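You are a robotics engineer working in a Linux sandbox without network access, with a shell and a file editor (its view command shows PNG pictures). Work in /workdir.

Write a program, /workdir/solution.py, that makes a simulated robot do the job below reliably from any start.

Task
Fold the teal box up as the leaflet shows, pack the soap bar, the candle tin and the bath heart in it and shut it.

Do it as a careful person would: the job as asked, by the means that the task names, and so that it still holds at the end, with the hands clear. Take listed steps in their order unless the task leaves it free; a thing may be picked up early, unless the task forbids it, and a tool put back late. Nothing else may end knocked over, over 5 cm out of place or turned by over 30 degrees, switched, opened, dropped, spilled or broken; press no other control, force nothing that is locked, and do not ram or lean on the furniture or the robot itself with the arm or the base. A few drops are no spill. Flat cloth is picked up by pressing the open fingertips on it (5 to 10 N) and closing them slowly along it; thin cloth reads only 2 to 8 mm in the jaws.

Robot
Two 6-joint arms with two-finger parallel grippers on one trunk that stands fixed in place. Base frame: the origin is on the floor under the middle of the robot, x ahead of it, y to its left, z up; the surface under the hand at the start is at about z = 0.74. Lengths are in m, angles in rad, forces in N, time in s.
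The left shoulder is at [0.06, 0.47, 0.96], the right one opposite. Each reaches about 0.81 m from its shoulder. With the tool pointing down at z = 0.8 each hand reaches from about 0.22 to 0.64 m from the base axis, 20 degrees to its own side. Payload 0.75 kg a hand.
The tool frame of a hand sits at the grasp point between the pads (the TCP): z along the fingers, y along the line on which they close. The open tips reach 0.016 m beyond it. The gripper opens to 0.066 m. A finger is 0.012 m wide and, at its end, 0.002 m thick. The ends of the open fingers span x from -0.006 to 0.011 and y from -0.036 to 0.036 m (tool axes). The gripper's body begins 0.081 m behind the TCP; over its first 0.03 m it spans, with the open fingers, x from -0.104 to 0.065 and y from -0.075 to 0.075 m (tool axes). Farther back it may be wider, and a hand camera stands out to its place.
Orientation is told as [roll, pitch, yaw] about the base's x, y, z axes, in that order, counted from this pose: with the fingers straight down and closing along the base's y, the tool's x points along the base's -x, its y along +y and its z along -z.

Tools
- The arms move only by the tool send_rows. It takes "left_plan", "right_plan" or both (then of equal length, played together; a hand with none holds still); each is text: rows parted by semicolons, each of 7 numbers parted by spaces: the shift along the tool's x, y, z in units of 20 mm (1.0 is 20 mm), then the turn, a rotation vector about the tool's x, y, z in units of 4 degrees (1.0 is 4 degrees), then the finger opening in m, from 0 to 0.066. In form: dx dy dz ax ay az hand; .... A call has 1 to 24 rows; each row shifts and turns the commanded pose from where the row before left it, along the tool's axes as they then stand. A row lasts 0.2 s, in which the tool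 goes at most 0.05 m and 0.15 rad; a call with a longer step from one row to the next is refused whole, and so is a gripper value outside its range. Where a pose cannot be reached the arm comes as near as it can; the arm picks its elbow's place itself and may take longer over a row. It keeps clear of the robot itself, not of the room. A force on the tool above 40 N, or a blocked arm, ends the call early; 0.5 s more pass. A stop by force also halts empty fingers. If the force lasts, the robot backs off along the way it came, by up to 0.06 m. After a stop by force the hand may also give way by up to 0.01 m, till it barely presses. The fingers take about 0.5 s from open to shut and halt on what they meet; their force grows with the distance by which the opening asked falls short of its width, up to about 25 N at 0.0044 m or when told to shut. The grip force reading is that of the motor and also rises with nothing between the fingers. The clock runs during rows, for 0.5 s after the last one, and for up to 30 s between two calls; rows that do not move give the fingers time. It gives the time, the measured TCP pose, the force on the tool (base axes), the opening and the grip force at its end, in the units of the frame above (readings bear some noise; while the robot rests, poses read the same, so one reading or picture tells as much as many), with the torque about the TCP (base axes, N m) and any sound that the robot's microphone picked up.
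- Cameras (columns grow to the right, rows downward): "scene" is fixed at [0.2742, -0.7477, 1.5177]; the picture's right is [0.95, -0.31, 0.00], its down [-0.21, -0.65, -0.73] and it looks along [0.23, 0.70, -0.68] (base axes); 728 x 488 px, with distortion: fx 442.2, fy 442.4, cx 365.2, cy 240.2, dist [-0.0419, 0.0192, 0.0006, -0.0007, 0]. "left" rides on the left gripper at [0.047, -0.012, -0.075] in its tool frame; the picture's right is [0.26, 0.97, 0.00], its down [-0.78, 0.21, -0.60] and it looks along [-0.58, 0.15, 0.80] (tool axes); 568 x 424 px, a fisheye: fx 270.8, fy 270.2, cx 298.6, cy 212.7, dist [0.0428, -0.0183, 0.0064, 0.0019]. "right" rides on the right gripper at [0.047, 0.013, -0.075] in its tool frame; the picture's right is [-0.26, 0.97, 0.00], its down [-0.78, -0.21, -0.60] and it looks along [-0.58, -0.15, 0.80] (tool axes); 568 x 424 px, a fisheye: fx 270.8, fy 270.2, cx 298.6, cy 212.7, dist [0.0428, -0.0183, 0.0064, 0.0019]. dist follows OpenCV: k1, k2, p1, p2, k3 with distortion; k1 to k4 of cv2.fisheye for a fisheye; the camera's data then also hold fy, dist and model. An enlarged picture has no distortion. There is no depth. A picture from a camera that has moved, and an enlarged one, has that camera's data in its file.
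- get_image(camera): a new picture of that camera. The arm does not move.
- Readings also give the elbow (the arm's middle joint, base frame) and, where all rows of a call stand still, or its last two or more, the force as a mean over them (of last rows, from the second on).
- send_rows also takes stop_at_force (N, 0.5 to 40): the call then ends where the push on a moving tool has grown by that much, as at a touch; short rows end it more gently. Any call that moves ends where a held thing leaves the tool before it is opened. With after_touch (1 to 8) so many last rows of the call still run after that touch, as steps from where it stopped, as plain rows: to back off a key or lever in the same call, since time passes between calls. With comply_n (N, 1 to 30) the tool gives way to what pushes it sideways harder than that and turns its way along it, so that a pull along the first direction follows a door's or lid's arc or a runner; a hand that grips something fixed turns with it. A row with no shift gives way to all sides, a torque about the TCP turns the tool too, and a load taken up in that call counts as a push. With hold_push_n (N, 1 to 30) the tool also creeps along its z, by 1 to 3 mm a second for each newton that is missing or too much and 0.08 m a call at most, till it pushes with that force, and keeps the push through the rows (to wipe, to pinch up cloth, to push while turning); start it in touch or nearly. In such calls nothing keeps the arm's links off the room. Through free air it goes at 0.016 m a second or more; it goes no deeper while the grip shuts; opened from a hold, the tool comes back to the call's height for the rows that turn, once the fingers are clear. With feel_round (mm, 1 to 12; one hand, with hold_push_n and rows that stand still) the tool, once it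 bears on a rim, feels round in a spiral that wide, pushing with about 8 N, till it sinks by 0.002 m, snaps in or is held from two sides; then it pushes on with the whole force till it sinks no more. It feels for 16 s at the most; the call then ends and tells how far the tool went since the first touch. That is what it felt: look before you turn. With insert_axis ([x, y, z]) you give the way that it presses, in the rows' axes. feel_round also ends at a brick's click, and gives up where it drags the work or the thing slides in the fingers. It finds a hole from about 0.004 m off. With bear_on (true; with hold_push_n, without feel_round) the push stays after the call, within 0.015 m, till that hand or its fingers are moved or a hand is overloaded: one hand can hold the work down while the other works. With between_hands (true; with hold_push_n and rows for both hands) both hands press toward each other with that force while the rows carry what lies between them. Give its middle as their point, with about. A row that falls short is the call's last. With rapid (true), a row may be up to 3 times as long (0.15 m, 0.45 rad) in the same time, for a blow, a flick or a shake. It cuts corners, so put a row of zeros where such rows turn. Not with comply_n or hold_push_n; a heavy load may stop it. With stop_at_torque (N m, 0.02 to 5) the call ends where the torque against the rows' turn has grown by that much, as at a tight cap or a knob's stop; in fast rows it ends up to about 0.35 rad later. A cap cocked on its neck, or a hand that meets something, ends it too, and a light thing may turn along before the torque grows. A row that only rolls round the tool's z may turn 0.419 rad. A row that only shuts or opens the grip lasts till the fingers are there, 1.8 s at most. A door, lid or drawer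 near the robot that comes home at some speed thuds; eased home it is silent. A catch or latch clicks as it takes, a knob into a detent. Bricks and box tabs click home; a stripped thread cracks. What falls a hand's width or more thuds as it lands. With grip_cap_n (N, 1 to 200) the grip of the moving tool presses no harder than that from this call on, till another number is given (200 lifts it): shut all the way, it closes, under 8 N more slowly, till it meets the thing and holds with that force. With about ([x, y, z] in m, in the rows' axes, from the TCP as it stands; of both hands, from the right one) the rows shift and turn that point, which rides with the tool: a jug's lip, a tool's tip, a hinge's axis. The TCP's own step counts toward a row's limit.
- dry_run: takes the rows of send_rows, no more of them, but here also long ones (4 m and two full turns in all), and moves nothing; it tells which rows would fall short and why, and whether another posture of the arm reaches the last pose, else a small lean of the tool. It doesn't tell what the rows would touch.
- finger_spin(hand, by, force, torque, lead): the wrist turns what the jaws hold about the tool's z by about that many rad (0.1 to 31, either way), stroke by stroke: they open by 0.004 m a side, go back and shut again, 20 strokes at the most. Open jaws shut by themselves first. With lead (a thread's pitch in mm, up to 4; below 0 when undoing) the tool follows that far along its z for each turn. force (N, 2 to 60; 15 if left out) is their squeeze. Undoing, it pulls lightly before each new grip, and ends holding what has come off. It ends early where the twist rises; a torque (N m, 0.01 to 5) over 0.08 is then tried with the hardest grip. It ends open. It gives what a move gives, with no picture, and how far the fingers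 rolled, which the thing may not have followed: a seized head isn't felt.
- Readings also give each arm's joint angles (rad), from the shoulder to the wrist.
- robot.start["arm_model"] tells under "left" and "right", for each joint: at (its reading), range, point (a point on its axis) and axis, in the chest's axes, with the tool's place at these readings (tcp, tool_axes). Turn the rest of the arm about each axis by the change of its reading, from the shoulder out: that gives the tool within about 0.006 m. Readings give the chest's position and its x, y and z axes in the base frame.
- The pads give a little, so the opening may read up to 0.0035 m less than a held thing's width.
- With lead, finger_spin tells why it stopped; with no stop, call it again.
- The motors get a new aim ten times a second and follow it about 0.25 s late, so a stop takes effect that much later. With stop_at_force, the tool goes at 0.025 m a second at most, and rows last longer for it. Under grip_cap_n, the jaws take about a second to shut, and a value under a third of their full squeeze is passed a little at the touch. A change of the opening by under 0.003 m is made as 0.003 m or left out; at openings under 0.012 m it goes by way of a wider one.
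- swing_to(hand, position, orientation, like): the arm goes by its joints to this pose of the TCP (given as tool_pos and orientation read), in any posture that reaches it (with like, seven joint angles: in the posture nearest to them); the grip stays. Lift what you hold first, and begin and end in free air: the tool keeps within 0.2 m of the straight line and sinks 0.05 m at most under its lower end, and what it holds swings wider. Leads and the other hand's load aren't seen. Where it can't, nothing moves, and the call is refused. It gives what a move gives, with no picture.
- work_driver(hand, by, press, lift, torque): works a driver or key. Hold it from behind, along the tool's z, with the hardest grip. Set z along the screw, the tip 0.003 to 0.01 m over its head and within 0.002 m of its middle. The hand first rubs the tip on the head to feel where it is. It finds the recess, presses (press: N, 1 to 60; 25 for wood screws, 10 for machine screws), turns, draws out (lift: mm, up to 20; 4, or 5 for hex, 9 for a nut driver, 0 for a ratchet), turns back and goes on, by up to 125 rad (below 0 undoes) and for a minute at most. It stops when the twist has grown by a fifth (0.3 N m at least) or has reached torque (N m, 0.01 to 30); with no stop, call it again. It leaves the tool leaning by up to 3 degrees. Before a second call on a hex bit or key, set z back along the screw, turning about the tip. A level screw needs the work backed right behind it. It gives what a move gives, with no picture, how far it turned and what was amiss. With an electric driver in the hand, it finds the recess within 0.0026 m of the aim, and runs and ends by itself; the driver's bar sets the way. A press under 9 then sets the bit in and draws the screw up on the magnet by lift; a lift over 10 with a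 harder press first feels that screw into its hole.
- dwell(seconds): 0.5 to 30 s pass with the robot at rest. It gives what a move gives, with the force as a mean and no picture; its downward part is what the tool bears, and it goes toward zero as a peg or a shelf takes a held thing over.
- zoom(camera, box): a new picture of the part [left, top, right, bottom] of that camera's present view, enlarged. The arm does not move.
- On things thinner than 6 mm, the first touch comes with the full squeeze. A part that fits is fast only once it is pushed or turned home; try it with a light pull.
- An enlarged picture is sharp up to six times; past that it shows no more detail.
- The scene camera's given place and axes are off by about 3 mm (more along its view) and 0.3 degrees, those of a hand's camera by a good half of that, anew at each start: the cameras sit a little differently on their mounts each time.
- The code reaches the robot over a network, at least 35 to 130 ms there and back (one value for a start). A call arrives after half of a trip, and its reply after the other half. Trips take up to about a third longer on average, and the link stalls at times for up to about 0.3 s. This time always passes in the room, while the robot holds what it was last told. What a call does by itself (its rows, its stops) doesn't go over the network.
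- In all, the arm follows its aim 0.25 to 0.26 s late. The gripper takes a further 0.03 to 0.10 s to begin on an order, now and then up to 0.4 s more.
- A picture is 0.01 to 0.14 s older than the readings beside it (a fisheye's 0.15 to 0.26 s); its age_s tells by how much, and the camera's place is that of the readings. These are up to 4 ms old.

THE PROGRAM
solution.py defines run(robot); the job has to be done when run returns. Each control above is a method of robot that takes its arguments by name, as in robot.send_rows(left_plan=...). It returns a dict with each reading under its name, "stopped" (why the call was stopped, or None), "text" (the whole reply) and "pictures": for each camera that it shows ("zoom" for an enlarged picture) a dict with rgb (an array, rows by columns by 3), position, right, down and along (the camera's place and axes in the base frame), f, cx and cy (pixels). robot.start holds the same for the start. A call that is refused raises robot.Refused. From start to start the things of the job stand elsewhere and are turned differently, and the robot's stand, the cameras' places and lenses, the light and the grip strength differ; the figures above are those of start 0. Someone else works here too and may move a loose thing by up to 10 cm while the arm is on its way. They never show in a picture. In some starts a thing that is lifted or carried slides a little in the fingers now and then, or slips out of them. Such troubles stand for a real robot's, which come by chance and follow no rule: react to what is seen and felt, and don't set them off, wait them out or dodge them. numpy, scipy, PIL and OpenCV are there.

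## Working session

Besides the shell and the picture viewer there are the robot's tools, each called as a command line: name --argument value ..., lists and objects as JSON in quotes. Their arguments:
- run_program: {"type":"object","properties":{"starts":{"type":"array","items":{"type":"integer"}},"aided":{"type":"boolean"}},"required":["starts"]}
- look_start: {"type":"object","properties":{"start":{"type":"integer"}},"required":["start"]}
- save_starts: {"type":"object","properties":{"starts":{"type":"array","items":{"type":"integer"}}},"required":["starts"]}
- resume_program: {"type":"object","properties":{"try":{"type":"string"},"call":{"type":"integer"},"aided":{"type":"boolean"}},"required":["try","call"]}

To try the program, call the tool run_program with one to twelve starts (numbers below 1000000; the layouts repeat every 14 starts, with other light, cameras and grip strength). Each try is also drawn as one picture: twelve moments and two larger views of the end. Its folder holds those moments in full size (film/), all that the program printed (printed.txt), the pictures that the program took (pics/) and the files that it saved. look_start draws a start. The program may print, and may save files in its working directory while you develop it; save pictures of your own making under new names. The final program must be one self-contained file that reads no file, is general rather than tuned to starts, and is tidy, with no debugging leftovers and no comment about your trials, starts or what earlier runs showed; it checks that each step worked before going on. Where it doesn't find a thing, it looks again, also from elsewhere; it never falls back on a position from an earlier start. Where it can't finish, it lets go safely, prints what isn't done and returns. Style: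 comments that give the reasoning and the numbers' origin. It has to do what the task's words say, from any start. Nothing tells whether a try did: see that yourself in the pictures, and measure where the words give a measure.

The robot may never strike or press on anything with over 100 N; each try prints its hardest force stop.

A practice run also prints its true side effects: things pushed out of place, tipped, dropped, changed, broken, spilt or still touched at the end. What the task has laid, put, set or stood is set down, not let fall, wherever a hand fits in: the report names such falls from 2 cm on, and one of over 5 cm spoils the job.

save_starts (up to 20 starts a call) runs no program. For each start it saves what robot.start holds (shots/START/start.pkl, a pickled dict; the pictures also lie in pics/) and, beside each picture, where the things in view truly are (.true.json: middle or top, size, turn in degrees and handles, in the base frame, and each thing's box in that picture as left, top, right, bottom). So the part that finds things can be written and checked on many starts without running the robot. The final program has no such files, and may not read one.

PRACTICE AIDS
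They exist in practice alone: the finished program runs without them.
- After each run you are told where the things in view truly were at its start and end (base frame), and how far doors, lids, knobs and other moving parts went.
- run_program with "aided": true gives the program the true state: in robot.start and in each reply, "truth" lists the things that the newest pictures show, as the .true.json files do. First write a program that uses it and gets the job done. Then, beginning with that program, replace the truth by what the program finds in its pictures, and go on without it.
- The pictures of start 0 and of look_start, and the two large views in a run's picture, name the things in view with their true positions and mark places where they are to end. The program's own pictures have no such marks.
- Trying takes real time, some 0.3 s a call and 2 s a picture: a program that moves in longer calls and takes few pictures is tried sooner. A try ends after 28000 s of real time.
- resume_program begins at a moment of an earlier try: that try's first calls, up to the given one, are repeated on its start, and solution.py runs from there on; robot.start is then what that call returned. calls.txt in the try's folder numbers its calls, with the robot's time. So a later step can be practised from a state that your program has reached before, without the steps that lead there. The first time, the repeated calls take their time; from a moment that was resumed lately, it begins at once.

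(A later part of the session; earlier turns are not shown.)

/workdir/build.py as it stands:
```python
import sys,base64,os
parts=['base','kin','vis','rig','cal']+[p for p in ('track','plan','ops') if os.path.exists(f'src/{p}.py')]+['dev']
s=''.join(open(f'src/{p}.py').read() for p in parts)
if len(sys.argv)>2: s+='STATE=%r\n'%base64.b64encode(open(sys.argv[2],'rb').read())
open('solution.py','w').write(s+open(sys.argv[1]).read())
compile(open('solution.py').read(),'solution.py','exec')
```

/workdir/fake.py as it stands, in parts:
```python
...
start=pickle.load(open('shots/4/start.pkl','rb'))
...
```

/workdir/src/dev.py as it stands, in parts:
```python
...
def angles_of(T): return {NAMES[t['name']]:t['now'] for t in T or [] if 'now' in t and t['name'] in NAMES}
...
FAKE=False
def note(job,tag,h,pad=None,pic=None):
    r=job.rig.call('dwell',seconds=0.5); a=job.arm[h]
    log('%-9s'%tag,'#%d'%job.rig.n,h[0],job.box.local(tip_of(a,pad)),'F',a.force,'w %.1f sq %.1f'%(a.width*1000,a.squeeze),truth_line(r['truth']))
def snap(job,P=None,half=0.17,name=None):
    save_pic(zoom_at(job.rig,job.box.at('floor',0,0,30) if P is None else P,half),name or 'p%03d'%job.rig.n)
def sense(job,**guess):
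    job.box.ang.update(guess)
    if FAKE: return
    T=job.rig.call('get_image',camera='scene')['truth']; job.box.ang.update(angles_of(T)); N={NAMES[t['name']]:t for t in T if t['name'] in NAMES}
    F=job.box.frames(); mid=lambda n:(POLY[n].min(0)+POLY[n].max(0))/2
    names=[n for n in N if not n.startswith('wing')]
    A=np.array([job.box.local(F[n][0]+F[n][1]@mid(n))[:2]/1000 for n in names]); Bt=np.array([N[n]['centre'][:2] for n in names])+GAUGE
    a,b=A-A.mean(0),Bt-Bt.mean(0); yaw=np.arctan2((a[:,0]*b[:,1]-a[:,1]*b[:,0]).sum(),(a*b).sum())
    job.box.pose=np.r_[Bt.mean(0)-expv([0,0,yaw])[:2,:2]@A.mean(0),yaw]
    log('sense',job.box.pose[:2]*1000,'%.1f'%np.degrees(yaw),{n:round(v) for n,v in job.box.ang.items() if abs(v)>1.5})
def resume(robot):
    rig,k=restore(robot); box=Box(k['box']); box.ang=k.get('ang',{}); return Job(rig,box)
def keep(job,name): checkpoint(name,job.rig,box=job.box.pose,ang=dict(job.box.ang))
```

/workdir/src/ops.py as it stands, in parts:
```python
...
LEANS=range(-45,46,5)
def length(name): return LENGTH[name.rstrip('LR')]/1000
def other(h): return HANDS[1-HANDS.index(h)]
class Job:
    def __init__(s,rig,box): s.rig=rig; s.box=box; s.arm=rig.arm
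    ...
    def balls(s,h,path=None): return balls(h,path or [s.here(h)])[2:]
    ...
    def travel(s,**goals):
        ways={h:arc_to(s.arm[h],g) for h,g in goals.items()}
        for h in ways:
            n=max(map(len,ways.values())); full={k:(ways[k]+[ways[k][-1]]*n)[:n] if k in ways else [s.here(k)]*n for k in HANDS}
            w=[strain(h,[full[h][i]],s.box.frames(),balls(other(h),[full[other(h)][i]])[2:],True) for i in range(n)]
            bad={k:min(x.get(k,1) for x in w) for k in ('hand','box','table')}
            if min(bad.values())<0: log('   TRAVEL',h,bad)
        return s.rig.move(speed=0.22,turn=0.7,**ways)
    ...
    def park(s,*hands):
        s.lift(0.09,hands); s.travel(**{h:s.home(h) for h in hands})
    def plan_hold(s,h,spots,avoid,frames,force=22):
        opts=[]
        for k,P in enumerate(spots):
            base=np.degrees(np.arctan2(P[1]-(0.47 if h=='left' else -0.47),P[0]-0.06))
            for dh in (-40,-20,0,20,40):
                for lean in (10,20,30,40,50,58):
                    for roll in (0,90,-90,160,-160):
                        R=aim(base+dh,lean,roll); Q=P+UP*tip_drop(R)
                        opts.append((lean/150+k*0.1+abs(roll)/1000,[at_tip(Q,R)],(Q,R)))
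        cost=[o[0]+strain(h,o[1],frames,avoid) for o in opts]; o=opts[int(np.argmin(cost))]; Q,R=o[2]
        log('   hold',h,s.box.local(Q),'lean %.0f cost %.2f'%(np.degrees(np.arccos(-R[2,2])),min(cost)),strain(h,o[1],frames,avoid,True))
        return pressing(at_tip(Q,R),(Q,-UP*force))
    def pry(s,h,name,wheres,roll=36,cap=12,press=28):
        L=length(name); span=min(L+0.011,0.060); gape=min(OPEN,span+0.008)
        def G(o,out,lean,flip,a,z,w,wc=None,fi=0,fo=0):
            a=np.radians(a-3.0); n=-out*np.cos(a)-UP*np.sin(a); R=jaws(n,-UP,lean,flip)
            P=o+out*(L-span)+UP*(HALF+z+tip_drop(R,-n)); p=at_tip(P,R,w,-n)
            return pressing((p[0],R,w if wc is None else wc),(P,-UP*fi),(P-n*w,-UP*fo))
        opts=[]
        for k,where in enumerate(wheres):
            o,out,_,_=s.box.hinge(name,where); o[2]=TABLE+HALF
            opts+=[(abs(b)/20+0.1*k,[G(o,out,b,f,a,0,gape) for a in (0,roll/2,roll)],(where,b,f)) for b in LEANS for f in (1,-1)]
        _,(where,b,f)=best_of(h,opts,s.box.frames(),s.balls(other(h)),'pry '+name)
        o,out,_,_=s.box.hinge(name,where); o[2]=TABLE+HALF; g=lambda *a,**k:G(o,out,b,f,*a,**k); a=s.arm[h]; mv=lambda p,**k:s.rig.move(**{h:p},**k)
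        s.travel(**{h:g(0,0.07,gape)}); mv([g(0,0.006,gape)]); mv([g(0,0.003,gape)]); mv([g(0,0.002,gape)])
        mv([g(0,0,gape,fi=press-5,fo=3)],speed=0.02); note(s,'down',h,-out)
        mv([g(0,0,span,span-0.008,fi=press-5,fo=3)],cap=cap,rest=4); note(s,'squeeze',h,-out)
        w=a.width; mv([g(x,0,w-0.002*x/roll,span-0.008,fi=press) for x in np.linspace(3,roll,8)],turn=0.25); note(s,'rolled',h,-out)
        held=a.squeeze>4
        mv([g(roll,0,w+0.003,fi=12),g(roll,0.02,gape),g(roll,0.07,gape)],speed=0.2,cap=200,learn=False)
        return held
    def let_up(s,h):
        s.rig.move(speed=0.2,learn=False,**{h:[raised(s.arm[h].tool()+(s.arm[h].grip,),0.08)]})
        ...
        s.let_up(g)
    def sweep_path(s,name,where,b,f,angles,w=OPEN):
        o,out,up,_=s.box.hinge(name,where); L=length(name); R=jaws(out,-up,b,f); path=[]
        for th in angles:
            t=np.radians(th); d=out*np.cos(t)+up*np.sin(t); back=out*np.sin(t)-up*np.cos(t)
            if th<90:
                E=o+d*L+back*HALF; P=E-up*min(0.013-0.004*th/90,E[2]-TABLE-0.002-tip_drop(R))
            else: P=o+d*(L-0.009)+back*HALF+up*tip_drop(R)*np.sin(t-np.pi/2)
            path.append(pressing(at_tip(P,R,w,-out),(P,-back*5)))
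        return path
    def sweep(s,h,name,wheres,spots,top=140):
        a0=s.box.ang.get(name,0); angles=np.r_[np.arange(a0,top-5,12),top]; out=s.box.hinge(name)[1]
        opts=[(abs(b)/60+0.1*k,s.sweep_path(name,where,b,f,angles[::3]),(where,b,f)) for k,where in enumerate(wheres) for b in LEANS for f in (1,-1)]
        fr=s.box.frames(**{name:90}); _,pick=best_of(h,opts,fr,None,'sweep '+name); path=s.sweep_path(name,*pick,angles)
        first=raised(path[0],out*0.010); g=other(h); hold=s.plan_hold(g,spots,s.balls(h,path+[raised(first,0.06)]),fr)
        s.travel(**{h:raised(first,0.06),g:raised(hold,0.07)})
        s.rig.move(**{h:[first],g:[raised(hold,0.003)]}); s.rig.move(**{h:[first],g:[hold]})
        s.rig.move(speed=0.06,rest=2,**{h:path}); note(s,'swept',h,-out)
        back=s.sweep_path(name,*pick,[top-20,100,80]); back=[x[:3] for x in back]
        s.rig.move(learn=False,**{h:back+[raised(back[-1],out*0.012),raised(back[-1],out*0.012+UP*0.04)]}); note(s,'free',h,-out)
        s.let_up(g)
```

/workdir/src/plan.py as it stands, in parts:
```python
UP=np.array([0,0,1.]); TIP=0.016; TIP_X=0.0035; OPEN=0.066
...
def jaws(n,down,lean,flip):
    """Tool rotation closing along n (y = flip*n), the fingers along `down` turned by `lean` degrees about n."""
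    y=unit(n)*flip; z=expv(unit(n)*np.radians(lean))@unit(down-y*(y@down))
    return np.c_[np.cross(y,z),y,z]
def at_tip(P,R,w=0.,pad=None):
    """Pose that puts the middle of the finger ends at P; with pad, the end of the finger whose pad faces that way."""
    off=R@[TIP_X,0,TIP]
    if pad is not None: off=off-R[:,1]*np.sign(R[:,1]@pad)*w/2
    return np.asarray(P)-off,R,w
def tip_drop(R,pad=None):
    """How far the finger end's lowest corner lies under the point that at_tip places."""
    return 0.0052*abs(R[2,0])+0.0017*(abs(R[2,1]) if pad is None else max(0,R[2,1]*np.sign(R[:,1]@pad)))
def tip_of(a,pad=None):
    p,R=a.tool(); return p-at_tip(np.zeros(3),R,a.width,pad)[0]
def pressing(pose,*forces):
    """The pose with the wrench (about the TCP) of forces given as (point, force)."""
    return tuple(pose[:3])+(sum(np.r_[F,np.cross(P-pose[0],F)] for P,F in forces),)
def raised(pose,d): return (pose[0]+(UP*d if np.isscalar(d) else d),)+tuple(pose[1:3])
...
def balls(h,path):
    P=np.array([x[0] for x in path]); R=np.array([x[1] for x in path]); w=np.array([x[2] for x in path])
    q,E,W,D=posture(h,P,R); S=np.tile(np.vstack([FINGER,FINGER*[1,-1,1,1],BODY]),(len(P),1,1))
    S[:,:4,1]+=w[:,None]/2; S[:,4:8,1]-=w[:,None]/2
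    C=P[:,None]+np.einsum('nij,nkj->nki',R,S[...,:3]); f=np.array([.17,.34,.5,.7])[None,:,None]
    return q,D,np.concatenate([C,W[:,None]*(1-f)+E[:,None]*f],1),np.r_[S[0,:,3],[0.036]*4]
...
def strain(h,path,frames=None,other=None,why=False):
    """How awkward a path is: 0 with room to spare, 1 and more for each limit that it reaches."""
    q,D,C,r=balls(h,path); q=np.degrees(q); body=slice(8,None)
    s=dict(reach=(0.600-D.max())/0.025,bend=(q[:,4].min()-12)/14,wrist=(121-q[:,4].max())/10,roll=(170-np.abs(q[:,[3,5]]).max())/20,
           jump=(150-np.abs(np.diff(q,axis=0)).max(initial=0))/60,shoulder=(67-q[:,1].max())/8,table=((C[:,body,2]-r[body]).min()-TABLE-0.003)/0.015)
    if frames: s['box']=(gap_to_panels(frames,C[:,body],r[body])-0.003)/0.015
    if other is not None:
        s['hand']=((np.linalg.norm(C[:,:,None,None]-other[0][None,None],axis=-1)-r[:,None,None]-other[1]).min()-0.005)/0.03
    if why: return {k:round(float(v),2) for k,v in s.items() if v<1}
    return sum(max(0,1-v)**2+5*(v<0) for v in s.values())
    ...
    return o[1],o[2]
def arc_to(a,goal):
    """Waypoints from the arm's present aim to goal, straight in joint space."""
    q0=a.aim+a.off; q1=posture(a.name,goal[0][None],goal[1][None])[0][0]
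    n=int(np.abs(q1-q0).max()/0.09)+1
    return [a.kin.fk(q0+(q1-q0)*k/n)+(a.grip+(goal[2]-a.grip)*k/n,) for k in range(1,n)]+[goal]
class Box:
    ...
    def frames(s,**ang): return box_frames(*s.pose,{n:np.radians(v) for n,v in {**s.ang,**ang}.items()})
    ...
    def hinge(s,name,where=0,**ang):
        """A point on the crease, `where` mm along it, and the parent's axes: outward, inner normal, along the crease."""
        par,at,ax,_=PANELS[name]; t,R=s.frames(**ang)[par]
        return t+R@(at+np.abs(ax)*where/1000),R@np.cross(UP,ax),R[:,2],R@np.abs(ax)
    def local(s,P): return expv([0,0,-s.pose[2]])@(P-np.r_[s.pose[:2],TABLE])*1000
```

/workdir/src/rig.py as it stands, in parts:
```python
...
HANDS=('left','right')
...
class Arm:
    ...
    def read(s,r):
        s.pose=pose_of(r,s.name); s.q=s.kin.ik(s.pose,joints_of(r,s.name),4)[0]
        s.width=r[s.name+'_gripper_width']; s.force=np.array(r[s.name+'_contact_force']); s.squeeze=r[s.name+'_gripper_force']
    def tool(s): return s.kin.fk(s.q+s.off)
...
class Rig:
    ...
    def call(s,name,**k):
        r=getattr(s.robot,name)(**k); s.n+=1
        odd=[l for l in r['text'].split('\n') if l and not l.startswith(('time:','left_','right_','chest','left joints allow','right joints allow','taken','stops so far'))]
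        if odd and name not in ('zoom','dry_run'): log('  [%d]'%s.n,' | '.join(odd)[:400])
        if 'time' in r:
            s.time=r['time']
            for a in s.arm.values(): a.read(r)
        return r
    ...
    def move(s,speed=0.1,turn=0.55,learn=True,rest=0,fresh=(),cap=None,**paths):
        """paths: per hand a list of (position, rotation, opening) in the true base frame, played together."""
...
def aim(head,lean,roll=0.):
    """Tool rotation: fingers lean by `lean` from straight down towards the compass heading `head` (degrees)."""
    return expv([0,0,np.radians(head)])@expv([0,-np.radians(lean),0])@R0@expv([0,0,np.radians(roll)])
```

resume_program --try "006_start4" --call 23

```text
start 4: the program ran to its end; ended at 34 s after 44 calls; force stops 0; side effects: none; picture: runs/021_start4/film.png
truly, at the start (base frame, m): teal box middle [0.368, -0.004, 0.741], turned 178.0 degrees; soap bar middle [0.3, 0.245, 0.752], turned 112.0 degrees; teal box inside top [0.368, -0.006, 0.743], turned 178.0 degrees; candle tin middle [0.528, -0.404, 0.753], turned 135.0 degrees; bath heart middle [0.546, 0.358, 0.751], turned 119.0 degrees; teal box back wall middle [0.364, -0.121, 0.741], turned to -0.0 degrees (shut 90.0, open 0.0); teal box right back ear middle [0.252, -0.117, 0.741], turned to 0.0 degrees (shut 90.0, open 0.0); teal box right side middle [0.256, 0.0, 0.741], turned to 0.0 degrees (shut 90.0, open 0.0); teal box left back ear middle [0.476, -0.124, 0.741], turned to 0.0 degrees (shut 90.0, open 0.0); teal box lid middle [0.361, -0.233, 0.741], turned to 0.0 degrees (shut 90.0, open 0.0); teal box left side middle [0.48, -0.008, 0.741], turned to 0.0 degrees (shut 90.0, open 0.0); teal box right lid wing middle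 [0.259, -0.233, 0.741], turned to 0.0 degrees (shut 90.0, open 0.0); teal box inner wall middle [0.374, 0.171, 0.741], turned to 0.0 degrees (shut 90.0, open 0.0); teal box wall top middle [0.373, 0.142, 0.741], turned to -0.0 degrees (shut 90.0, open 0.0); teal box right front ear middle [0.26, 0.117, 0.741], turned to -0.0 degrees (shut 90.0, open 0.0); teal box front wall middle [0.372, 0.113, 0.741], turned to -0.0 degrees (shut 90.0, open 0.0)
truly, at the end (base frame, m): teal box middle [0.368, -0.004, 0.741], turned 178.0 degrees; soap bar middle [0.3, 0.245, 0.752], turned 112.0 degrees; teal box inside top [0.368, -0.006, 0.743], turned 178.0 degrees; candle tin middle [0.528, -0.404, 0.753], turned 135.0 degrees; bath heart middle [0.546, 0.358, 0.751], turned 119.0 degrees; teal box lid middle [0.361, -0.233, 0.741], turned to 0.0 degrees (shut 90.0, open 0.0); teal box lid flap middle [0.357, -0.34, 0.741], turned to 0.0 degrees (shut 90.0, open 0.0); teal box right lid wing middle [0.259, -0.233, 0.741], turned to 0.0 degrees (shut 90.0, open 0.0); teal box left lid wing middle [0.462, -0.24, 0.741], turned to 0.0 degrees (shut 90.0, open 0.0); teal box back wall middle [0.364, -0.121, 0.741], turned to -0.0 degrees (shut 90.0, open 0.0); teal box right back ear middle [0.252, -0.117, 0.741], turned to 0.0 degrees (shut 90.0, open 0.0); teal box left back ear middle [0.476, -0.124, 0.741], turned to 0.0 degrees (shut 90.0, open 0.0); teal box right side middle [0.256, 0.0, 0.741], turned to 0.0 degrees (shut 90.0, open 0.0); teal box left side middle [0.48, -0.008, 0.741], turned to 0.0 degrees (shut 90.0, open 0.0); teal box inner wall middle [0.374, 0.171, 0.741], turned to 0.0 degrees (shut 90.0, open 0.0); teal box wall top middle [0.373, 0.142, 0.741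], turned to -0.0 degrees (shut 90.0, open 0.0)
truly, parts that move: teal box back wall turns from 90 (shut) to 0 (open) degrees: -0 at the start, -0 to -0 on the way, -0 at the end; teal box right back ear turns from 90 (shut) to 0 (open) degrees: 0 at the start, 0 to 0 on the way, 0 at the end; teal box right side turns from 90 (shut) to 0 (open) degrees: 0 at the start, 0 to 0 on the way, 0 at the end; teal box left back ear turns from 90 (shut) to 0 (open) degrees: 0 at the start, 0 to 0 on the way, 0 at the end; teal box lid turns from 90 (shut) to 0 (open) degrees: 0 at the start, 0 to 0 on the way, 0 at the end; teal box left side turns from 90 (shut) to 0 (open) degrees: 0 at the start, 0 to 0 on the way, 0 at the end; teal box right lid wing turns from 90 (shut) to 0 (open) degrees: 0 at the start, 0 to 0 on the way, 0 at the end; teal box inner wall turns from 90 (shut) to 0 (open) degrees: 0 at the start, 0 to 0 on the way, 0 at the end
```

```bash
cd /workdir; ./L 700; cat > lib.py <<'E'
exec(''.join(open('/workdir/src/%s.py'%p).read() for p in ('base','kin','vis','rig','cal','track','plan','ops','dev') if __import__('os').path.exists('/workdir/src/%s.py'%p)))
def log(*a): print(*a)
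E
python3 - <<'E'
from lib import *
import glob
D=pickle.load(open(sorted(glob.glob('runs/*/probe.pkl'))[-1],'rb'))
for y,z,R,w,x,row,t in D:
    if x is None: print(y,z,w,'none',t[:100]); continue
    q,_,C,r=balls('right',[(np.array([x,y,z]),R,w)]); C=C[0]
    d=np.hypot(np.maximum(C[:,0]-0.175,0),np.maximum(C[:,2]-0.833,0))-r
    print(y,z,w,'block',(-R[:,0]).round(1),'z',R[:,2].round(1),'x %.3f'%x,row,'gap %.0f ball %d'%(d.min()*1000,d.argmin()))
E
```

```text
right hand would fall short: row 16, 17, 18, 19, 20, 21, 22, 23, 24 (row 16: the arm would meet the robot's body; short by 0.005 m and 0.0 rad; no clear posture reaches the last pose from here)
-0.2 0.756 0.0 block [ 1. -0. -0.] z [ 0.  0. -1.] x 0.231 16 gap -9 ball 16
-0.2 0.8 0.0 block [ 1. -0. -0.] z [ 0.  0. -1.] x 0.193 23 gap -1 ball 2
-0.2 0.756 0.066 block [ 1. -0. -0.] z [ 0.  0. -1.] x 0.231 16 gap -9 ball 16
-0.2 0.8 0.066 block [ 1. -0. -0.] z [ 0.  0. -1.] x 0.193 23 gap -1 ball 2
-0.2 0.756 0.0 block [ 0. -1. -0.] z [ 0.  0. -1.] x 0.248 13 gap 6 ball 8
-0.2 0.8 0.0 block [ 0. -1. -0.] z [ 0.  0. -1.] x 0.229 16 gap 20 ball 7
-0.2 0.756 0.066 block [ 0. -1. -0.] z [ 0.  0. -1.] x 0.248 13 gap 1 ball 7
-0.2 0.8 0.066 block [ 0. -1. -0.] z [ 0.  0. -1.] x 0.229 16 gap -5 ball 6
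-0.2 0.756 0.0 block [ 0.  1. -0.] z [ 0.  0. -1.] x 0.247 13 gap 5 ball 11
-0.2 0.8 0.0 block [ 0.  1. -0.] z [ 0.  0. -1.] x 0.229 16 gap 20 ball 3
-0.2 0.756 0.066 block [ 0.  1. -0.] z [ 0.  0. -1.] x 0.247 13 gap 0 ball 3
-0.2 0.8 0.066 block [ 0.  1. -0.] z [ 0.  0. -1.] x 0.229 16 gap -5 ball 2
-0.2 0.756 0.0 block [ 0.9 -0.  -0.4] z [-0.4  0.  -0.9] x 0.183 24 gap -5 ball 0
-0.2 0.8 0.0 block [ 0.9 -0.  -0.4] z [-0.4  0.  -0.9] x 0.189 23 gap 1 ball 0
-0.2 0.756 0.066 block [ 0.9 -0.  -0.4] z [-0.4  0.  -0.9] x 0.183 24 gap -5 ball 0
-0.2 0.8 0.066 block [ 0.9 -0.  -0.4] z [-0.4  0.  -0.9] x 0.189 23 gap 1 ball 0
-0.2 0.756 0.0 block [ 0. -1. -0.] z [-0.4  0.  -0.9] x 0.212 19 gap 22 ball 7
-0.2 0.8 0.0 block [ 0. -1. -0.] z [-0.4  0.  -0.9] x 0.213 19 gap 25 ball 6
-0.2 0.756 0.066 block [ 0. -1. -0.] z [-0.4  0.  -0.9] x 0.212 19 gap -8 ball 7
-0.2 0.8 0.066 block [ 0. -1. -0.] z [-0.4  0.  -0.9] x 0.213 19 gap -4 ball 4
-0.2 0.756 0.0 block [ 0.  1. -0.] z [-0.4  0.  -0.9] x 0.212 19 gap 22 ball 3
-0.2 0.8 0.0 block [ 0.  1. -0.] z [-0.4  0.  -0.9] x 0.214 19 gap 26 ball 2
-0.2 0.756 0.066 block [ 0.  1. -0.] z [-0.4  0.  -0.9] x 0.212 19 gap -8 ball 3
-0.2 0.8 0.066 block [ 0.  1. -0.] z [-0.4  0.  -0.9] x 0.214 19 gap -3 ball 0
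-0.2 0.756 0.0 block [ 1. -0. -0.] z [ 0.   0.4 -0.9] x 0.233 16 gap -7 ball 16
-0.2 0.8 0.0 block [ 1. -0. -0.] z [ 0.   0.4 -0.9] x 0.202 21 gap 2 ball 7
-0.2 0.756 0.066 block [ 1. -0. -0.] z [ 0.   0.4 -0.9] x 0.233 16 gap -7 ball 16
-0.2 0.8 0.066 block [ 1. -0. -0.] z [ 0.   0.4 -0.9] x 0.202 21 gap 0 ball 7
-0.2 0.756 0.0 block [ 0.  -0.9 -0.4] z [ 0.   0.4 -0.9] x 0.251 13 gap 2 ball 8
-0.2 0.8 0.0 block [ 0.  -0.9 -0.4] z [ 0.   0.4 -0.9] x 0.233 16 gap 22 ball 7
-0.2 0.756 0.066 block [ 0.  -0.9 -0.4] z [ 0.   0.4 -0.9] x 0.251 13 gap 2 ball 8
-0.2 0.8 0.066 block [ 0.  -0.9 -0.4] z [ 0.   0.4 -0.9] x 0.233 16 gap -6 ball 7
-0.2 0.756 0.0 block [0.  0.9 0.4] z [ 0.   0.4 -0.9] x 0.250 13 gap 1 ball 11
-0.2 0.8 0.0 block [0.  0.9 0.4] z [ 0.   0.4 -0.9] x 0.234 16 gap 23 ball 3
-0.2 0.756 0.066 block [0.  0.9 0.4] z [ 0.   0.4 -0.9] x 0.250 13 gap 1 ball 11
-0.2 0.8 0.066 block [0.  0.9 0.4] z [ 0.   0.4 -0.9] x 0.234 16 gap -6 ball 3
0.0 0.756 0.0 block [ 1. -0. -0.] z [ 0.  0. -1.] x 0.203 21 gap -15 ball 16
0.0 0.756 0.066 block [ 1. -0. -0.] z [ 0.  0. -1.] x 0.203 21 gap -15 ball 16
0.0 0.756 0.0 block [ 0. -1. -0.] z [ 0.  0. -1.] x 0.236 16 gap -0 ball 8
0.0 0.756 0.066 block [ 0. -1. -0.] z [ 0.  0. -1.] x 0.236 16 gap -11 ball 7
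0.0 0.756 0.0 block [ 0.  1. -0.] z [ 0.  0. -1.] x 0.235 15 gap -0 ball 11
0.0 0.756 0.066 block [ 0.  1. -0.] z [ 0.  0. -1.] x 0.235 15 gap -12 ball 3
```

```bash
cd /workdir; python3 - <<'E'
s=open('src/plan.py').read()
s=s.replace("""w=np.array([x[2] for x in path])
""","""w=np.full(len(path),OPEN)
""")
s=s.replace("    if frames: s['box']","    s['stand']=((np.hypot(np.maximum(C[...,0]-0.175,0),np.maximum(C[...,2]-0.833,0))-r).min()-0.010)/0.02\n    if frames: s['box']")
s=s.replace("def arc_to(",'''def best_pair(h,first,second,frames,tag=''):
    """One option for hand h and one for the other hand that keep clear of each other."""
    kept=[]
    for k,opts in ((h,first),(other(h),second)):
        cost=np.array([o[0]+strain(k,o[1],frames) for o in opts])
        kept.append([(cost[i],opts[i],balls(k,opts[i][1])[2:]) for i in np.argsort(cost)[:60]])
    A,B=kept; CB=np.array([b[2][0].reshape(-1,3) for b in B]); rb=np.tile(B[0][2][1],len(B[0][2][0])); best=(1e9,)
    for c,o,(C,r) in A:
        gap=(cdist(C.reshape(-1,3),CB.reshape(-1,3))-np.tile(r,len(C))[:,None]).min(0).reshape(len(B),-1)-rb
        room=(gap.min(1)-0.005)/0.03; total=c+np.array([b[0] for b in B])+np.maximum(0,1-room)**2+5*(room<0); i=total.argmin()
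        if total[i]<best[0]: best=(total[i],o,B[i][1],room[i])
    log('   plan',tag,h,best[1][2],strain(h,best[1][1],frames,None,True),'|',best[2][2],strain(other(h),best[2][1],frames,None,True),'room %.1f cost %.2f'%(best[3],best[0]))
    return best[1][2],best[2][2]
def other(h): return HANDS[1-HANDS.index(h)]
def heading(h,P): return np.degrees(np.arctan2(P[1]-(0.47 if h=='left' else -0.47),P[0]-0.06))
def pointing(h,P,leans=(0,10,20,30,40,50,58)):
    """Ways to point shut fingers at P: (heading, lean, roll), with how much each is disliked."""
    return [(lean/150+abs(roll)/1000,(round(heading(h,P))+dh,lean,roll)) for lean in leans for dh in ((-40,-20,0,20,40) if lean else (-30,0,30)) for roll in (0,90,-90,160,-160)]
def arc_to(''')
s="from scipy.spatial.distance import cdist\n"+s
open('src/plan.py','w').write(s)
s=open('src/ops.py').read()
s=s.replace("def other(h): return HANDS[1-HANDS.index(h)]\n","")
a=s.index("    def plan_hold("); b=s.index("    def pry(")
s=s[:a]+'''    def hold_pose(s,spot,way,force=22):
        R=aim(*way); Q=s.box.at(*spot,1.5)+UP*tip_drop(R)
        return pressing(at_tip(Q,R),(Q,-UP*force))
    def hold_options(s,h,spots):
        return [(c+0.1*k,[s.hold_pose(spot,way)],(spot,way)) for k,spot in enumerate(spots) for c,way in pointing(h,s.box.at(*spot))]
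    def slide(s,goal,spots,force=8):
        h='left'; start=s.box.pose.copy(); turn=(goal[2]-start[2]+np.pi)%(2*np.pi)-np.pi; delta=np.r_[goal[:2]-start[:2],turn]
        def at(f,pick,force):
            s.box.pose=start+f*delta; p=s.hold_pose(*pick,force); s.box.pose=start; return p
        opts={k:[(c,[at(f,pick,0) for f in (0,1)],pick) for c,_,pick in s.hold_options(k,spots[k])] for k in HANDS}
        pick=dict(zip(HANDS,best_pair('left',opts['left'],opts['right'],s.box.frames(),'slide')))
        s.travel(**{k:raised(at(0,pick[k],0),0.07) for k in HANDS})
        s.rig.move(**{k:[raised(at(0,pick[k],0),0.003)] for k in HANDS}); s.rig.move(**{k:[at(0,pick[k],force)] for k in HANDS})
        s.rig.move(speed=0.05,rest=1,**{k:[at(f,pick[k],force) for f in np.linspace(0.25,1,4)] for k in HANDS})
        for k in HANDS: note(s,'slid',k)
        s.let_up(*HANDS); s.box.pose=start+delta
'''+s[b:]
a=s.index("    def let_up("); b=s.index("    def sweep_path(")
s=s[:a]+'''    def let_up(s,*hands):
        s.rig.move(speed=0.2,learn=False,**{h:[raised(s.arm[h].tool()+(s.arm[h].grip,),0.08)] for h in hands})
    def brace_pose(s,side,v,b,f,w=0.003,shift=0.,force=22):
        o,out,_,_=s.box.hinge(side,v); R=jaws(out,-UP,b,f); Q=o+out*shift+UP*(HALF+tip_drop(R))
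        return pressing(at_tip(Q,R,w),(Q,-UP*force))
    def ear(s,h,name,top=165):
        side='side'+name[-1]; sg=1 if name[-1]=='R' else -1; end=1 if name[0]=='b' else -1; g=other(h)
        o,out,up,along=s.box.hinge(name,**{side:90}); o=o+UP*0.020
        def arc(way,angles,force=6):
            R=aim(*way); path=[]
            for t in np.radians(angles):
                P=o+0.042*(out*np.cos(t)+up*np.sin(t)); push=(up*np.cos(t)-out*np.sin(t))*force*np.clip(t/1.2,0,1)
                path.append(pressing((P-R[:,0]*TIP_X,R,0.),(P,push)))
            return path
        opts=[(c,arc(way,(-35,30,90,150)),way) for c,way in pointing(h,o,(0,10,20,30))]
        braces=[(abs(b)/80+k*0.15,[s.brace_pose(side,-end*v,b,f)],(-end*v,b,f)) for k,v in enumerate((10,30,50)) for b in LEANS for f in (1,-1)]
        way,pick=best_pair(h,opts,braces,s.box.frames(),'ear '+name)
        path=arc(way,np.linspace(-35,top-16,12)); wide=s.brace_pose(side,*pick,0.040,0.006,0)
        s.travel(**{h:raised(path[0],0.04),g:raised(wide,0.075)})
        s.rig.move(**{h:[path[0]],g:[raised(wide,0.004)]})
        s.rig.move(rest=2,cap=15,**{g:[raised(s.brace_pose(side,*pick,0.0),0.003)]})
        s.rig.move(**{g:[s.brace_pose(side,*pick,0.0)]}); note(s,'braced',g,None,side)
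        s.rig.move(speed=0.07,rest=2,**{h:path}); note(s,'round',h,None,name,side)
        back=[x[:3] for x in arc(way,(top-40,95,60))]
        s.rig.move(speed=0.12,learn=False,**{h:back+[raised(back[-1],0.05)]})
        s.rig.move(learn=False,cap=200,**{g:[raised(wide,0.004)]}); s.let_up(g)
'''+s[b:]
a=s.index("    def sweep(")
s=s[:a]+'''    def sweep(s,h,name,wheres,spots,top=140):
        a0=s.box.ang.get(name,0); angles=np.r_[np.arange(a0,top-5,12),top]; out=s.box.hinge(name)[1]; g=other(h)
        opts=[(abs(b)/60+0.1*k,s.sweep_path(name,where,b,f,[a0-10,70,110,top]),(where,b,f)) for k,where in enumerate(wheres) for b in LEANS for f in (1,-1)]
        pick,held=best_pair(h,opts,s.hold_options(g,spots),s.box.frames(**{name:90}),'sweep '+name)
        path=s.sweep_path(name,*pick,angles); first=raised(path[0],out*0.008); hold=s.hold_pose(*held)
        s.travel(**{h:raised(first,0.06),g:raised(hold,0.07)})
        s.rig.move(**{h:[first],g:[raised(hold,0.003)]}); s.rig.move(**{h:[first],g:[hold]})
        s.rig.move(speed=0.06,rest=2,**{h:path}); note(s,'swept',h,-out,name)
        back=[x[:3] for x in s.sweep_path(name,*pick,[top-20,100,80])]
        s.rig.move(learn=False,**{h:back+[raised(back[-1],out*0.012),raised(back[-1],out*0.012+UP*0.04)]})
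        s.let_up(g)
'''
s=s.replace("; note(s,'down',h,-out)","").replace("; note(s,'squeeze',h,-out)","").replace("note(s,'rolled',h,-out)","note(s,'rolled',h,-out,name)")
open('src/ops.py','w').write(s)
s=open('src/dev.py').read()
a=s.index("def note("); b=s.index("def snap(")
s=s[:a]+'''def note(job,tag,h,pad=None,*names):
    r=job.rig.call('dwell',seconds=0.5); a=job.arm[h]; A=angles_of(r['truth'])
    log('%-7s'%tag,'#%d'%job.rig.n,h[0],job.box.local(tip_of(a,pad)).round().astype(int),'F',a.force.round().astype(int),'w %.1f sq %.0f'%(a.width*1000,a.squeeze),*['%s %s'%(n,A.get(n)) for n in names])
'''+s[b:]
s=s.replace("""{n:round(v) for n,v in job.box.ang.items() if abs(v)>1.5})""","""*['%s %.0f'%(n,v) for n,v in job.box.ang.items() if abs(v-old.get(n,0))>1.5])""").replace("    job.box.ang.update(guess)\n","    old=dict(job.box.ang); job.box.ang.update(guess)\n")
open('src/dev.py','w').write(s)
E
cat > exp/f2.py <<'E'
def run(robot):
    j=resume(robot); B=j.box; sense(j)
    def fold(name,wp,ws,spots,top):
        for i in range(3):
            ok=j.pry('right',name,wp); sense(j,**{name:15})
            if ok: break
        j.sweep('right',name,ws,spots,top=top); sense(j,**{name:76 if 'side' in name else 94}); j.park('left','right')
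    spots=dict(left=[('floor',0,-30),('floor',0,-60)],right=[('lid',0,200)])
    j.slide(np.array([0.35,0.0,np.pi]),spots); sense(j); j.park('left','right')
    fold('wingL',[10,30],[0],[('lid',50,160),('back',50,120)],172)
    fold('sideL',[60,40,75],[20,40],[('floor',55,-20),('floor',55,-50)],143)
    j.slide(np.array([0.39,0.0,np.pi]),spots); sense(j); j.park('left','right')
    keep(j,'a')
    fold('wingR',[10,30],[0],[('lid',-40,160),('back',-50,120)],172)
    fold('sideR',[20,50,75],[20,40],[('floor',-45,-20),('floor',-45,-50)],143)
    keep(j,'b')
    for h,n in (('right','bearL'),('right','bearR'),('left','fearL'),('left','fearR')):
        j.ear(h,n); sense(j,**{n:90}); j.park('left','right')
        if B.ang[n]<60: break
    keep(j,'c')
E
python3 build.py exp/f2.py runs/019_start4/cp_a.pkl; time python3 fake.py v | grep -v '^[a-z]* *#'
```

```text
fake ok: 280 s, least wrist bend {'left': 23, 'right': 20}
   plan slide left (('floor', 0, -30), (-85, 0, 0)) {} | (('lid', 0, 200), (13, 0, 0)) {} room 1.0 cost 0.00
   plan pry wingL right (10, 0, 1) cost 0.09 {'bend': 0.71}
   plan sweep wingL right (0, 0, 1) {} | (('lid', 50, 160), (-89, 40, 0)) {'shoulder': 1.0} room 1.0 cost 0.27
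   plan pry sideL right (75, 0, 1) cost 0.22 {'shoulder': 0.85}
   plan sweep sideL right (40, 5, 1) {} | (('floor', 55, -20), (-102, 40, 0)) {} room 1.1 cost 0.45
   plan slide left (('floor', 0, -30), (-87, 0, 0)) {} | (('lid', 0, 200), (13, 0, 0)) {} room 1.2 cost 0.00
checkpoint a call 132
   plan pry wingR right (10, 0, 1) cost 0.00 {}
   plan sweep wingR right (0, 0, -1) {} | (('back', -50, 120), (-57, 40, 0)) {'bend': 0.9, 'shoulder': 0.48} room 1.3 cost 0.64
   plan pry sideR right (20, 0, -1) cost 0.07 {'shoulder': 0.8, 'stand': 0.82}
   plan sweep sideR right (40, -10, -1) {} | (('floor', -45, -50), (-68, 20, 0)) {} room 0.9 cost 0.52
   TRAVEL right {'hand': -1.02, 'box': 1, 'table': 1}
   TRAVEL left {'hand': -1.02, 'box': 1, 'table': 1}
checkpoint b call 172
   plan ear bearL right (83, 30, 0) {} | (-10, -20, -1) {'shoulder': 0.95, 'box': 0.79} room 0.9 cost 0.51
   plan ear bearR right (97, 30, 0) {'bend': 0.99} | (-10, 20, 1) {'box': 0.79} room 0.9 cost 0.50
   plan ear fearL left (-83, 30, 0) {} | (10, 20, 1) {'shoulder': 0.95} room 0.9 cost 0.46
   plan ear fearR left (-97, 30, 0) {'bend': 0.99} | (10, -20, -1) {} room 0.9 cost 0.46
checkpoint c call 228

real	0m6.712s
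user	0m6.487s
sys	0m0.266s
```

```bash
cd /workdir && ls && wc -l src/*.py exp/*.py && cat src/ops.py
```

```text
L
an1.py
an2.py
an3.py
an4.py
build.py
cal.pkl
exp
fake.py
fing.py
flatfit.py
hinges.py
lay.py
lay2.py
lib.py
ortho.py
pics
runs
sheet.py
shots
solution.py
src
start0
t1.py
   17 src/base.py
   58 src/cal.py
   70 src/dev.py
   44 src/kin.py
  105 src/ops.py
   88 src/plan.py
  102 src/rig.py
   72 src/vis.py
   13 exp/e1.py
   13 exp/e2.py
   22 exp/e3.py
   16 exp/e3b.py
   23 exp/e4.py
   26 exp/e5.py
   18 exp/e6.py
   24 exp/e7.py
   29 exp/e8.py
   26 exp/e9.py
    8 exp/f1.py
   20 exp/f2.py
   19 exp/f3.py
  813 total
LENGTH=dict(side=50.3,wing=42.3,flap=42.,top=54.7,fear=58.5,bear=57.7,front=51.1,back=51.1,lid=173.)
LEANS=range(-45,46,5)
def length(name): return LENGTH[name.rstrip('LR')]/1000
class Job:
    def __init__(s,rig,box): s.rig=rig; s.box=box; s.arm=rig.arm
    def here(s,h): return s.arm[h].target()+(s.arm[h].grip,)
    def balls(s,h,path=None): return balls(h,path or [s.here(h)])[2:]
    def lift(s,height=0.07,hands=HANDS):
        up={h:[raised(s.here(h),max(0,TABLE+height+TIP-s.here(h)[0][2]))] for h in hands}
        up={h:p for h,p in up.items() if p[0][0][2]>s.here(h)[0][2]+0.003}
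        if up: s.rig.move(speed=0.15,learn=False,**up)
    def travel(s,**goals):
        ways={h:arc_to(s.arm[h],g) for h,g in goals.items()}
        for h in ways:
            n=max(map(len,ways.values())); full={k:(ways[k]+[ways[k][-1]]*n)[:n] if k in ways else [s.here(k)]*n for k in HANDS}
            w=[strain(h,[full[h][i]],s.box.frames(),balls(other(h),[full[other(h)][i]])[2:],True) for i in range(n)]
            bad={k:min(x.get(k,1) for x in w) for k in ('hand','box','table')}
            if min(bad.values())<0: log('   TRAVEL',h,bad)
        return s.rig.move(speed=0.22,turn=0.7,**ways)
    def home(s,h):
        k=1 if h=='left' else -1
        return np.array([0.33,0.27*k,0.93]),aim(-35*k,5),s.arm[h].grip
    def park(s,*hands):
        s.lift(0.09,hands); s.travel(**{h:s.home(h) for h in hands})
    def hold_pose(s,spot,way,force=22):
        R=aim(*way); Q=s.box.at(*spot,1.5)+UP*tip_drop(R)
        return pressing(at_tip(Q,R),(Q,-UP*force))
    def hold_options(s,h,spots):
        return [(c+0.1*k,[s.hold_pose(spot,way)],(spot,way)) for k,spot in enumerate(spots) for c,way in pointing(h,s.box.at(*spot))]
    def slide(s,goal,spots,force=8):
        h='left'; start=s.box.pose.copy(); turn=(goal[2]-start[2]+np.pi)%(2*np.pi)-np.pi; delta=np.r_[goal[:2]-start[:2],turn]
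        def at(f,pick,force):
            s.box.pose=start+f*delta; p=s.hold_pose(*pick,force); s.box.pose=start; return p
        opts={k:[(c,[at(f,pick,0) for f in (0,1)],pick) for c,_,pick in s.hold_options(k,spots[k])] for k in HANDS}
        pick=dict(zip(HANDS,best_pair('left',opts['left'],opts['right'],s.box.frames(),'slide')))
        s.travel(**{k:raised(at(0,pick[k],0),0.07) for k in HANDS})
        s.rig.move(**{k:[raised(at(0,pick[k],0),0.003)] for k in HANDS}); s.rig.move(**{k:[at(0,pick[k],force)] for k in HANDS})
        s.rig.move(speed=0.05,rest=1,**{k:[at(f,pick[k],force) for f in np.linspace(0.25,1,4)] for k in HANDS})
        for k in HANDS: note(s,'slid',k)
        s.let_up(*HANDS); s.box.pose=start+delta
    def pry(s,h,name,wheres,roll=36,cap=12,press=28):
        L=length(name); span=min(L+0.011,0.060); gape=min(OPEN,span+0.008)
        def G(o,out,lean,flip,a,z,w,wc=None,fi=0,fo=0):
            a=np.radians(a-3.0); n=-out*np.cos(a)-UP*np.sin(a); R=jaws(n,-UP,lean,flip)
            P=o+out*(L-span)+UP*(HALF+z+tip_drop(R,-n)); p=at_tip(P,R,w,-n)
            return pressing((p[0],R,w if wc is None else wc),(P,-UP*fi),(P-n*w,-UP*fo))
        opts=[]
        for k,where in enumerate(wheres):
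            o,out,_,_=s.box.hinge(name,where); o[2]=TABLE+HALF
            opts+=[(abs(b)/20+0.1*k,[G(o,out,b,f,a,0,gape) for a in (0,roll/2,roll)],(where,b,f)) for b in LEANS for f in (1,-1)]
        _,(where,b,f)=best_of(h,opts,s.box.frames(),s.balls(other(h)),'pry '+name)
        o,out,_,_=s.box.hinge(name,where); o[2]=TABLE+HALF; g=lambda *a,**k:G(o,out,b,f,*a,**k); a=s.arm[h]; mv=lambda p,**k:s.rig.move(**{h:p},**k)
        s.travel(**{h:g(0,0.07,gape)}); mv([g(0,0.006,gape)]); mv([g(0,0.003,gape)]); mv([g(0,0.002,gape)])
        mv([g(0,0,gape,fi=press-5,fo=3)],speed=0.02)
        mv([g(0,0,span,span-0.008,fi=press-5,fo=3)],cap=cap,rest=4)
        w=a.width; mv([g(x,0,w-0.002*x/roll,span-0.008,fi=press) for x in np.linspace(3,roll,8)],turn=0.25); note(s,'rolled',h,-out,name)
        held=a.squeeze>4
        mv([g(roll,0,w+0.003,fi=12),g(roll,0.02,gape),g(roll,0.07,gape)],speed=0.2,cap=200,learn=False)
        return held
    def let_up(s,*hands):
        s.rig.move(speed=0.2,learn=False,**{h:[raised(s.arm[h].tool()+(s.arm[h].grip,),0.08)] for h in hands})
    def brace_pose(s,side,v,b,f,w=0.003,shift=0.,force=22):
        o,out,_,_=s.box.hinge(side,v); R=jaws(out,-UP,b,f); Q=o+out*shift+UP*(HALF+tip_drop(R))
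        return pressing(at_tip(Q,R,w),(Q,-UP*force))
    def ear(s,h,name,top=165):
        side='side'+name[-1]; sg=1 if name[-1]=='R' else -1; end=1 if name[0]=='b' else -1; g=other(h)
        o,out,up,along=s.box.hinge(name,**{side:90}); o=o+UP*0.020
        def arc(way,angles,force=6):
            R=aim(*way); path=[]
            for t in np.radians(angles):
                P=o+0.042*(out*np.cos(t)+up*np.sin(t)); push=(up*np.cos(t)-out*np.sin(t))*force*np.clip(t/1.2,0,1)
                path.append(pressing((P-R[:,0]*TIP_X,R,0.),(P,push)))
            return path
        opts=[(c,arc(way,(-35,30,90,150)),way) for c,way in pointing(h,o,(0,10,20,30))]
        braces=[(abs(b)/80+k*0.15,[s.brace_pose(side,-end*v,b,f)],(-end*v,b,f)) for k,v in enumerate((10,30,50)) for b in LEANS for f in (1,-1)]
        way,pick=best_pair(h,opts,braces,s.box.frames(),'ear '+name)
        path=arc(way,np.linspace(-35,top-16,12)); wide=s.brace_pose(side,*pick,0.040,0.006,0)
        s.travel(**{h:raised(path[0],0.04),g:raised(wide,0.075)})
        s.rig.move(**{h:[path[0]],g:[raised(wide,0.004)]})
        s.rig.move(rest=2,cap=15,**{g:[raised(s.brace_pose(side,*pick,0.0),0.003)]})
        s.rig.move(**{g:[s.brace_pose(side,*pick,0.0)]}); note(s,'braced',g,None,side)
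        s.rig.move(speed=0.07,rest=2,**{h:path}); note(s,'round',h,None,name,side)
        back=[x[:3] for x in arc(way,(top-40,95,60))]
        s.rig.move(speed=0.12,learn=False,**{h:back+[raised(back[-1],0.05)]})
        s.rig.move(learn=False,cap=200,**{g:[raised(wide,0.004)]}); s.let_up(g)
    def sweep_path(s,name,where,b,f,angles,w=OPEN):
        o,out,up,_=s.box.hinge(name,where); L=length(name); R=jaws(out,-up,b,f); path=[]
        for th in angles:
            t=np.radians(th); d=out*np.cos(t)+up*np.sin(t); back=out*np.sin(t)-up*np.cos(t)
            if th<90:
                E=o+d*L+back*HALF; P=E-up*min(0.013-0.004*th/90,E[2]-TABLE-0.002-tip_drop(R))
            else: P=o+d*(L-0.009)+back*HALF+up*tip_drop(R)*np.sin(t-np.pi/2)
            path.append(pressing(at_tip(P,R,w,-out),(P,-back*5)))
        return path
    def sweep(s,h,name,wheres,spots,top=140):
        a0=s.box.ang.get(name,0); angles=np.r_[np.arange(a0,top-5,12),top]; out=s.box.hinge(name)[1]; g=other(h)
        opts=[(abs(b)/60+0.1*k,s.sweep_path(name,where,b,f,[a0-10,70,110,top]),(where,b,f)) for k,where in enumerate(wheres) for b in LEANS for f in (1,-1)]
        pick,held=best_pair(h,opts,s.hold_options(g,spots),s.box.frames(**{name:90}),'sweep '+name)
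        path=s.sweep_path(name,*pick,angles); first=raised(path[0],out*0.008); hold=s.hold_pose(*held)
        s.travel(**{h:raised(first,0.06),g:raised(hold,0.07)})
        s.rig.move(**{h:[first],g:[raised(hold,0.003)]}); s.rig.move(**{h:[first],g:[hold]})
        s.rig.move(speed=0.06,rest=2,**{h:path}); note(s,'swept',h,-out,name)
        back=[x[:3] for x in s.sweep_path(name,*pick,[top-20,100,80])]
        s.rig.move(learn=False,**{h:back+[raised(back[-1],out*0.012),raised(back[-1],out*0.012+UP*0.04)]})
        s.let_up(g)
```

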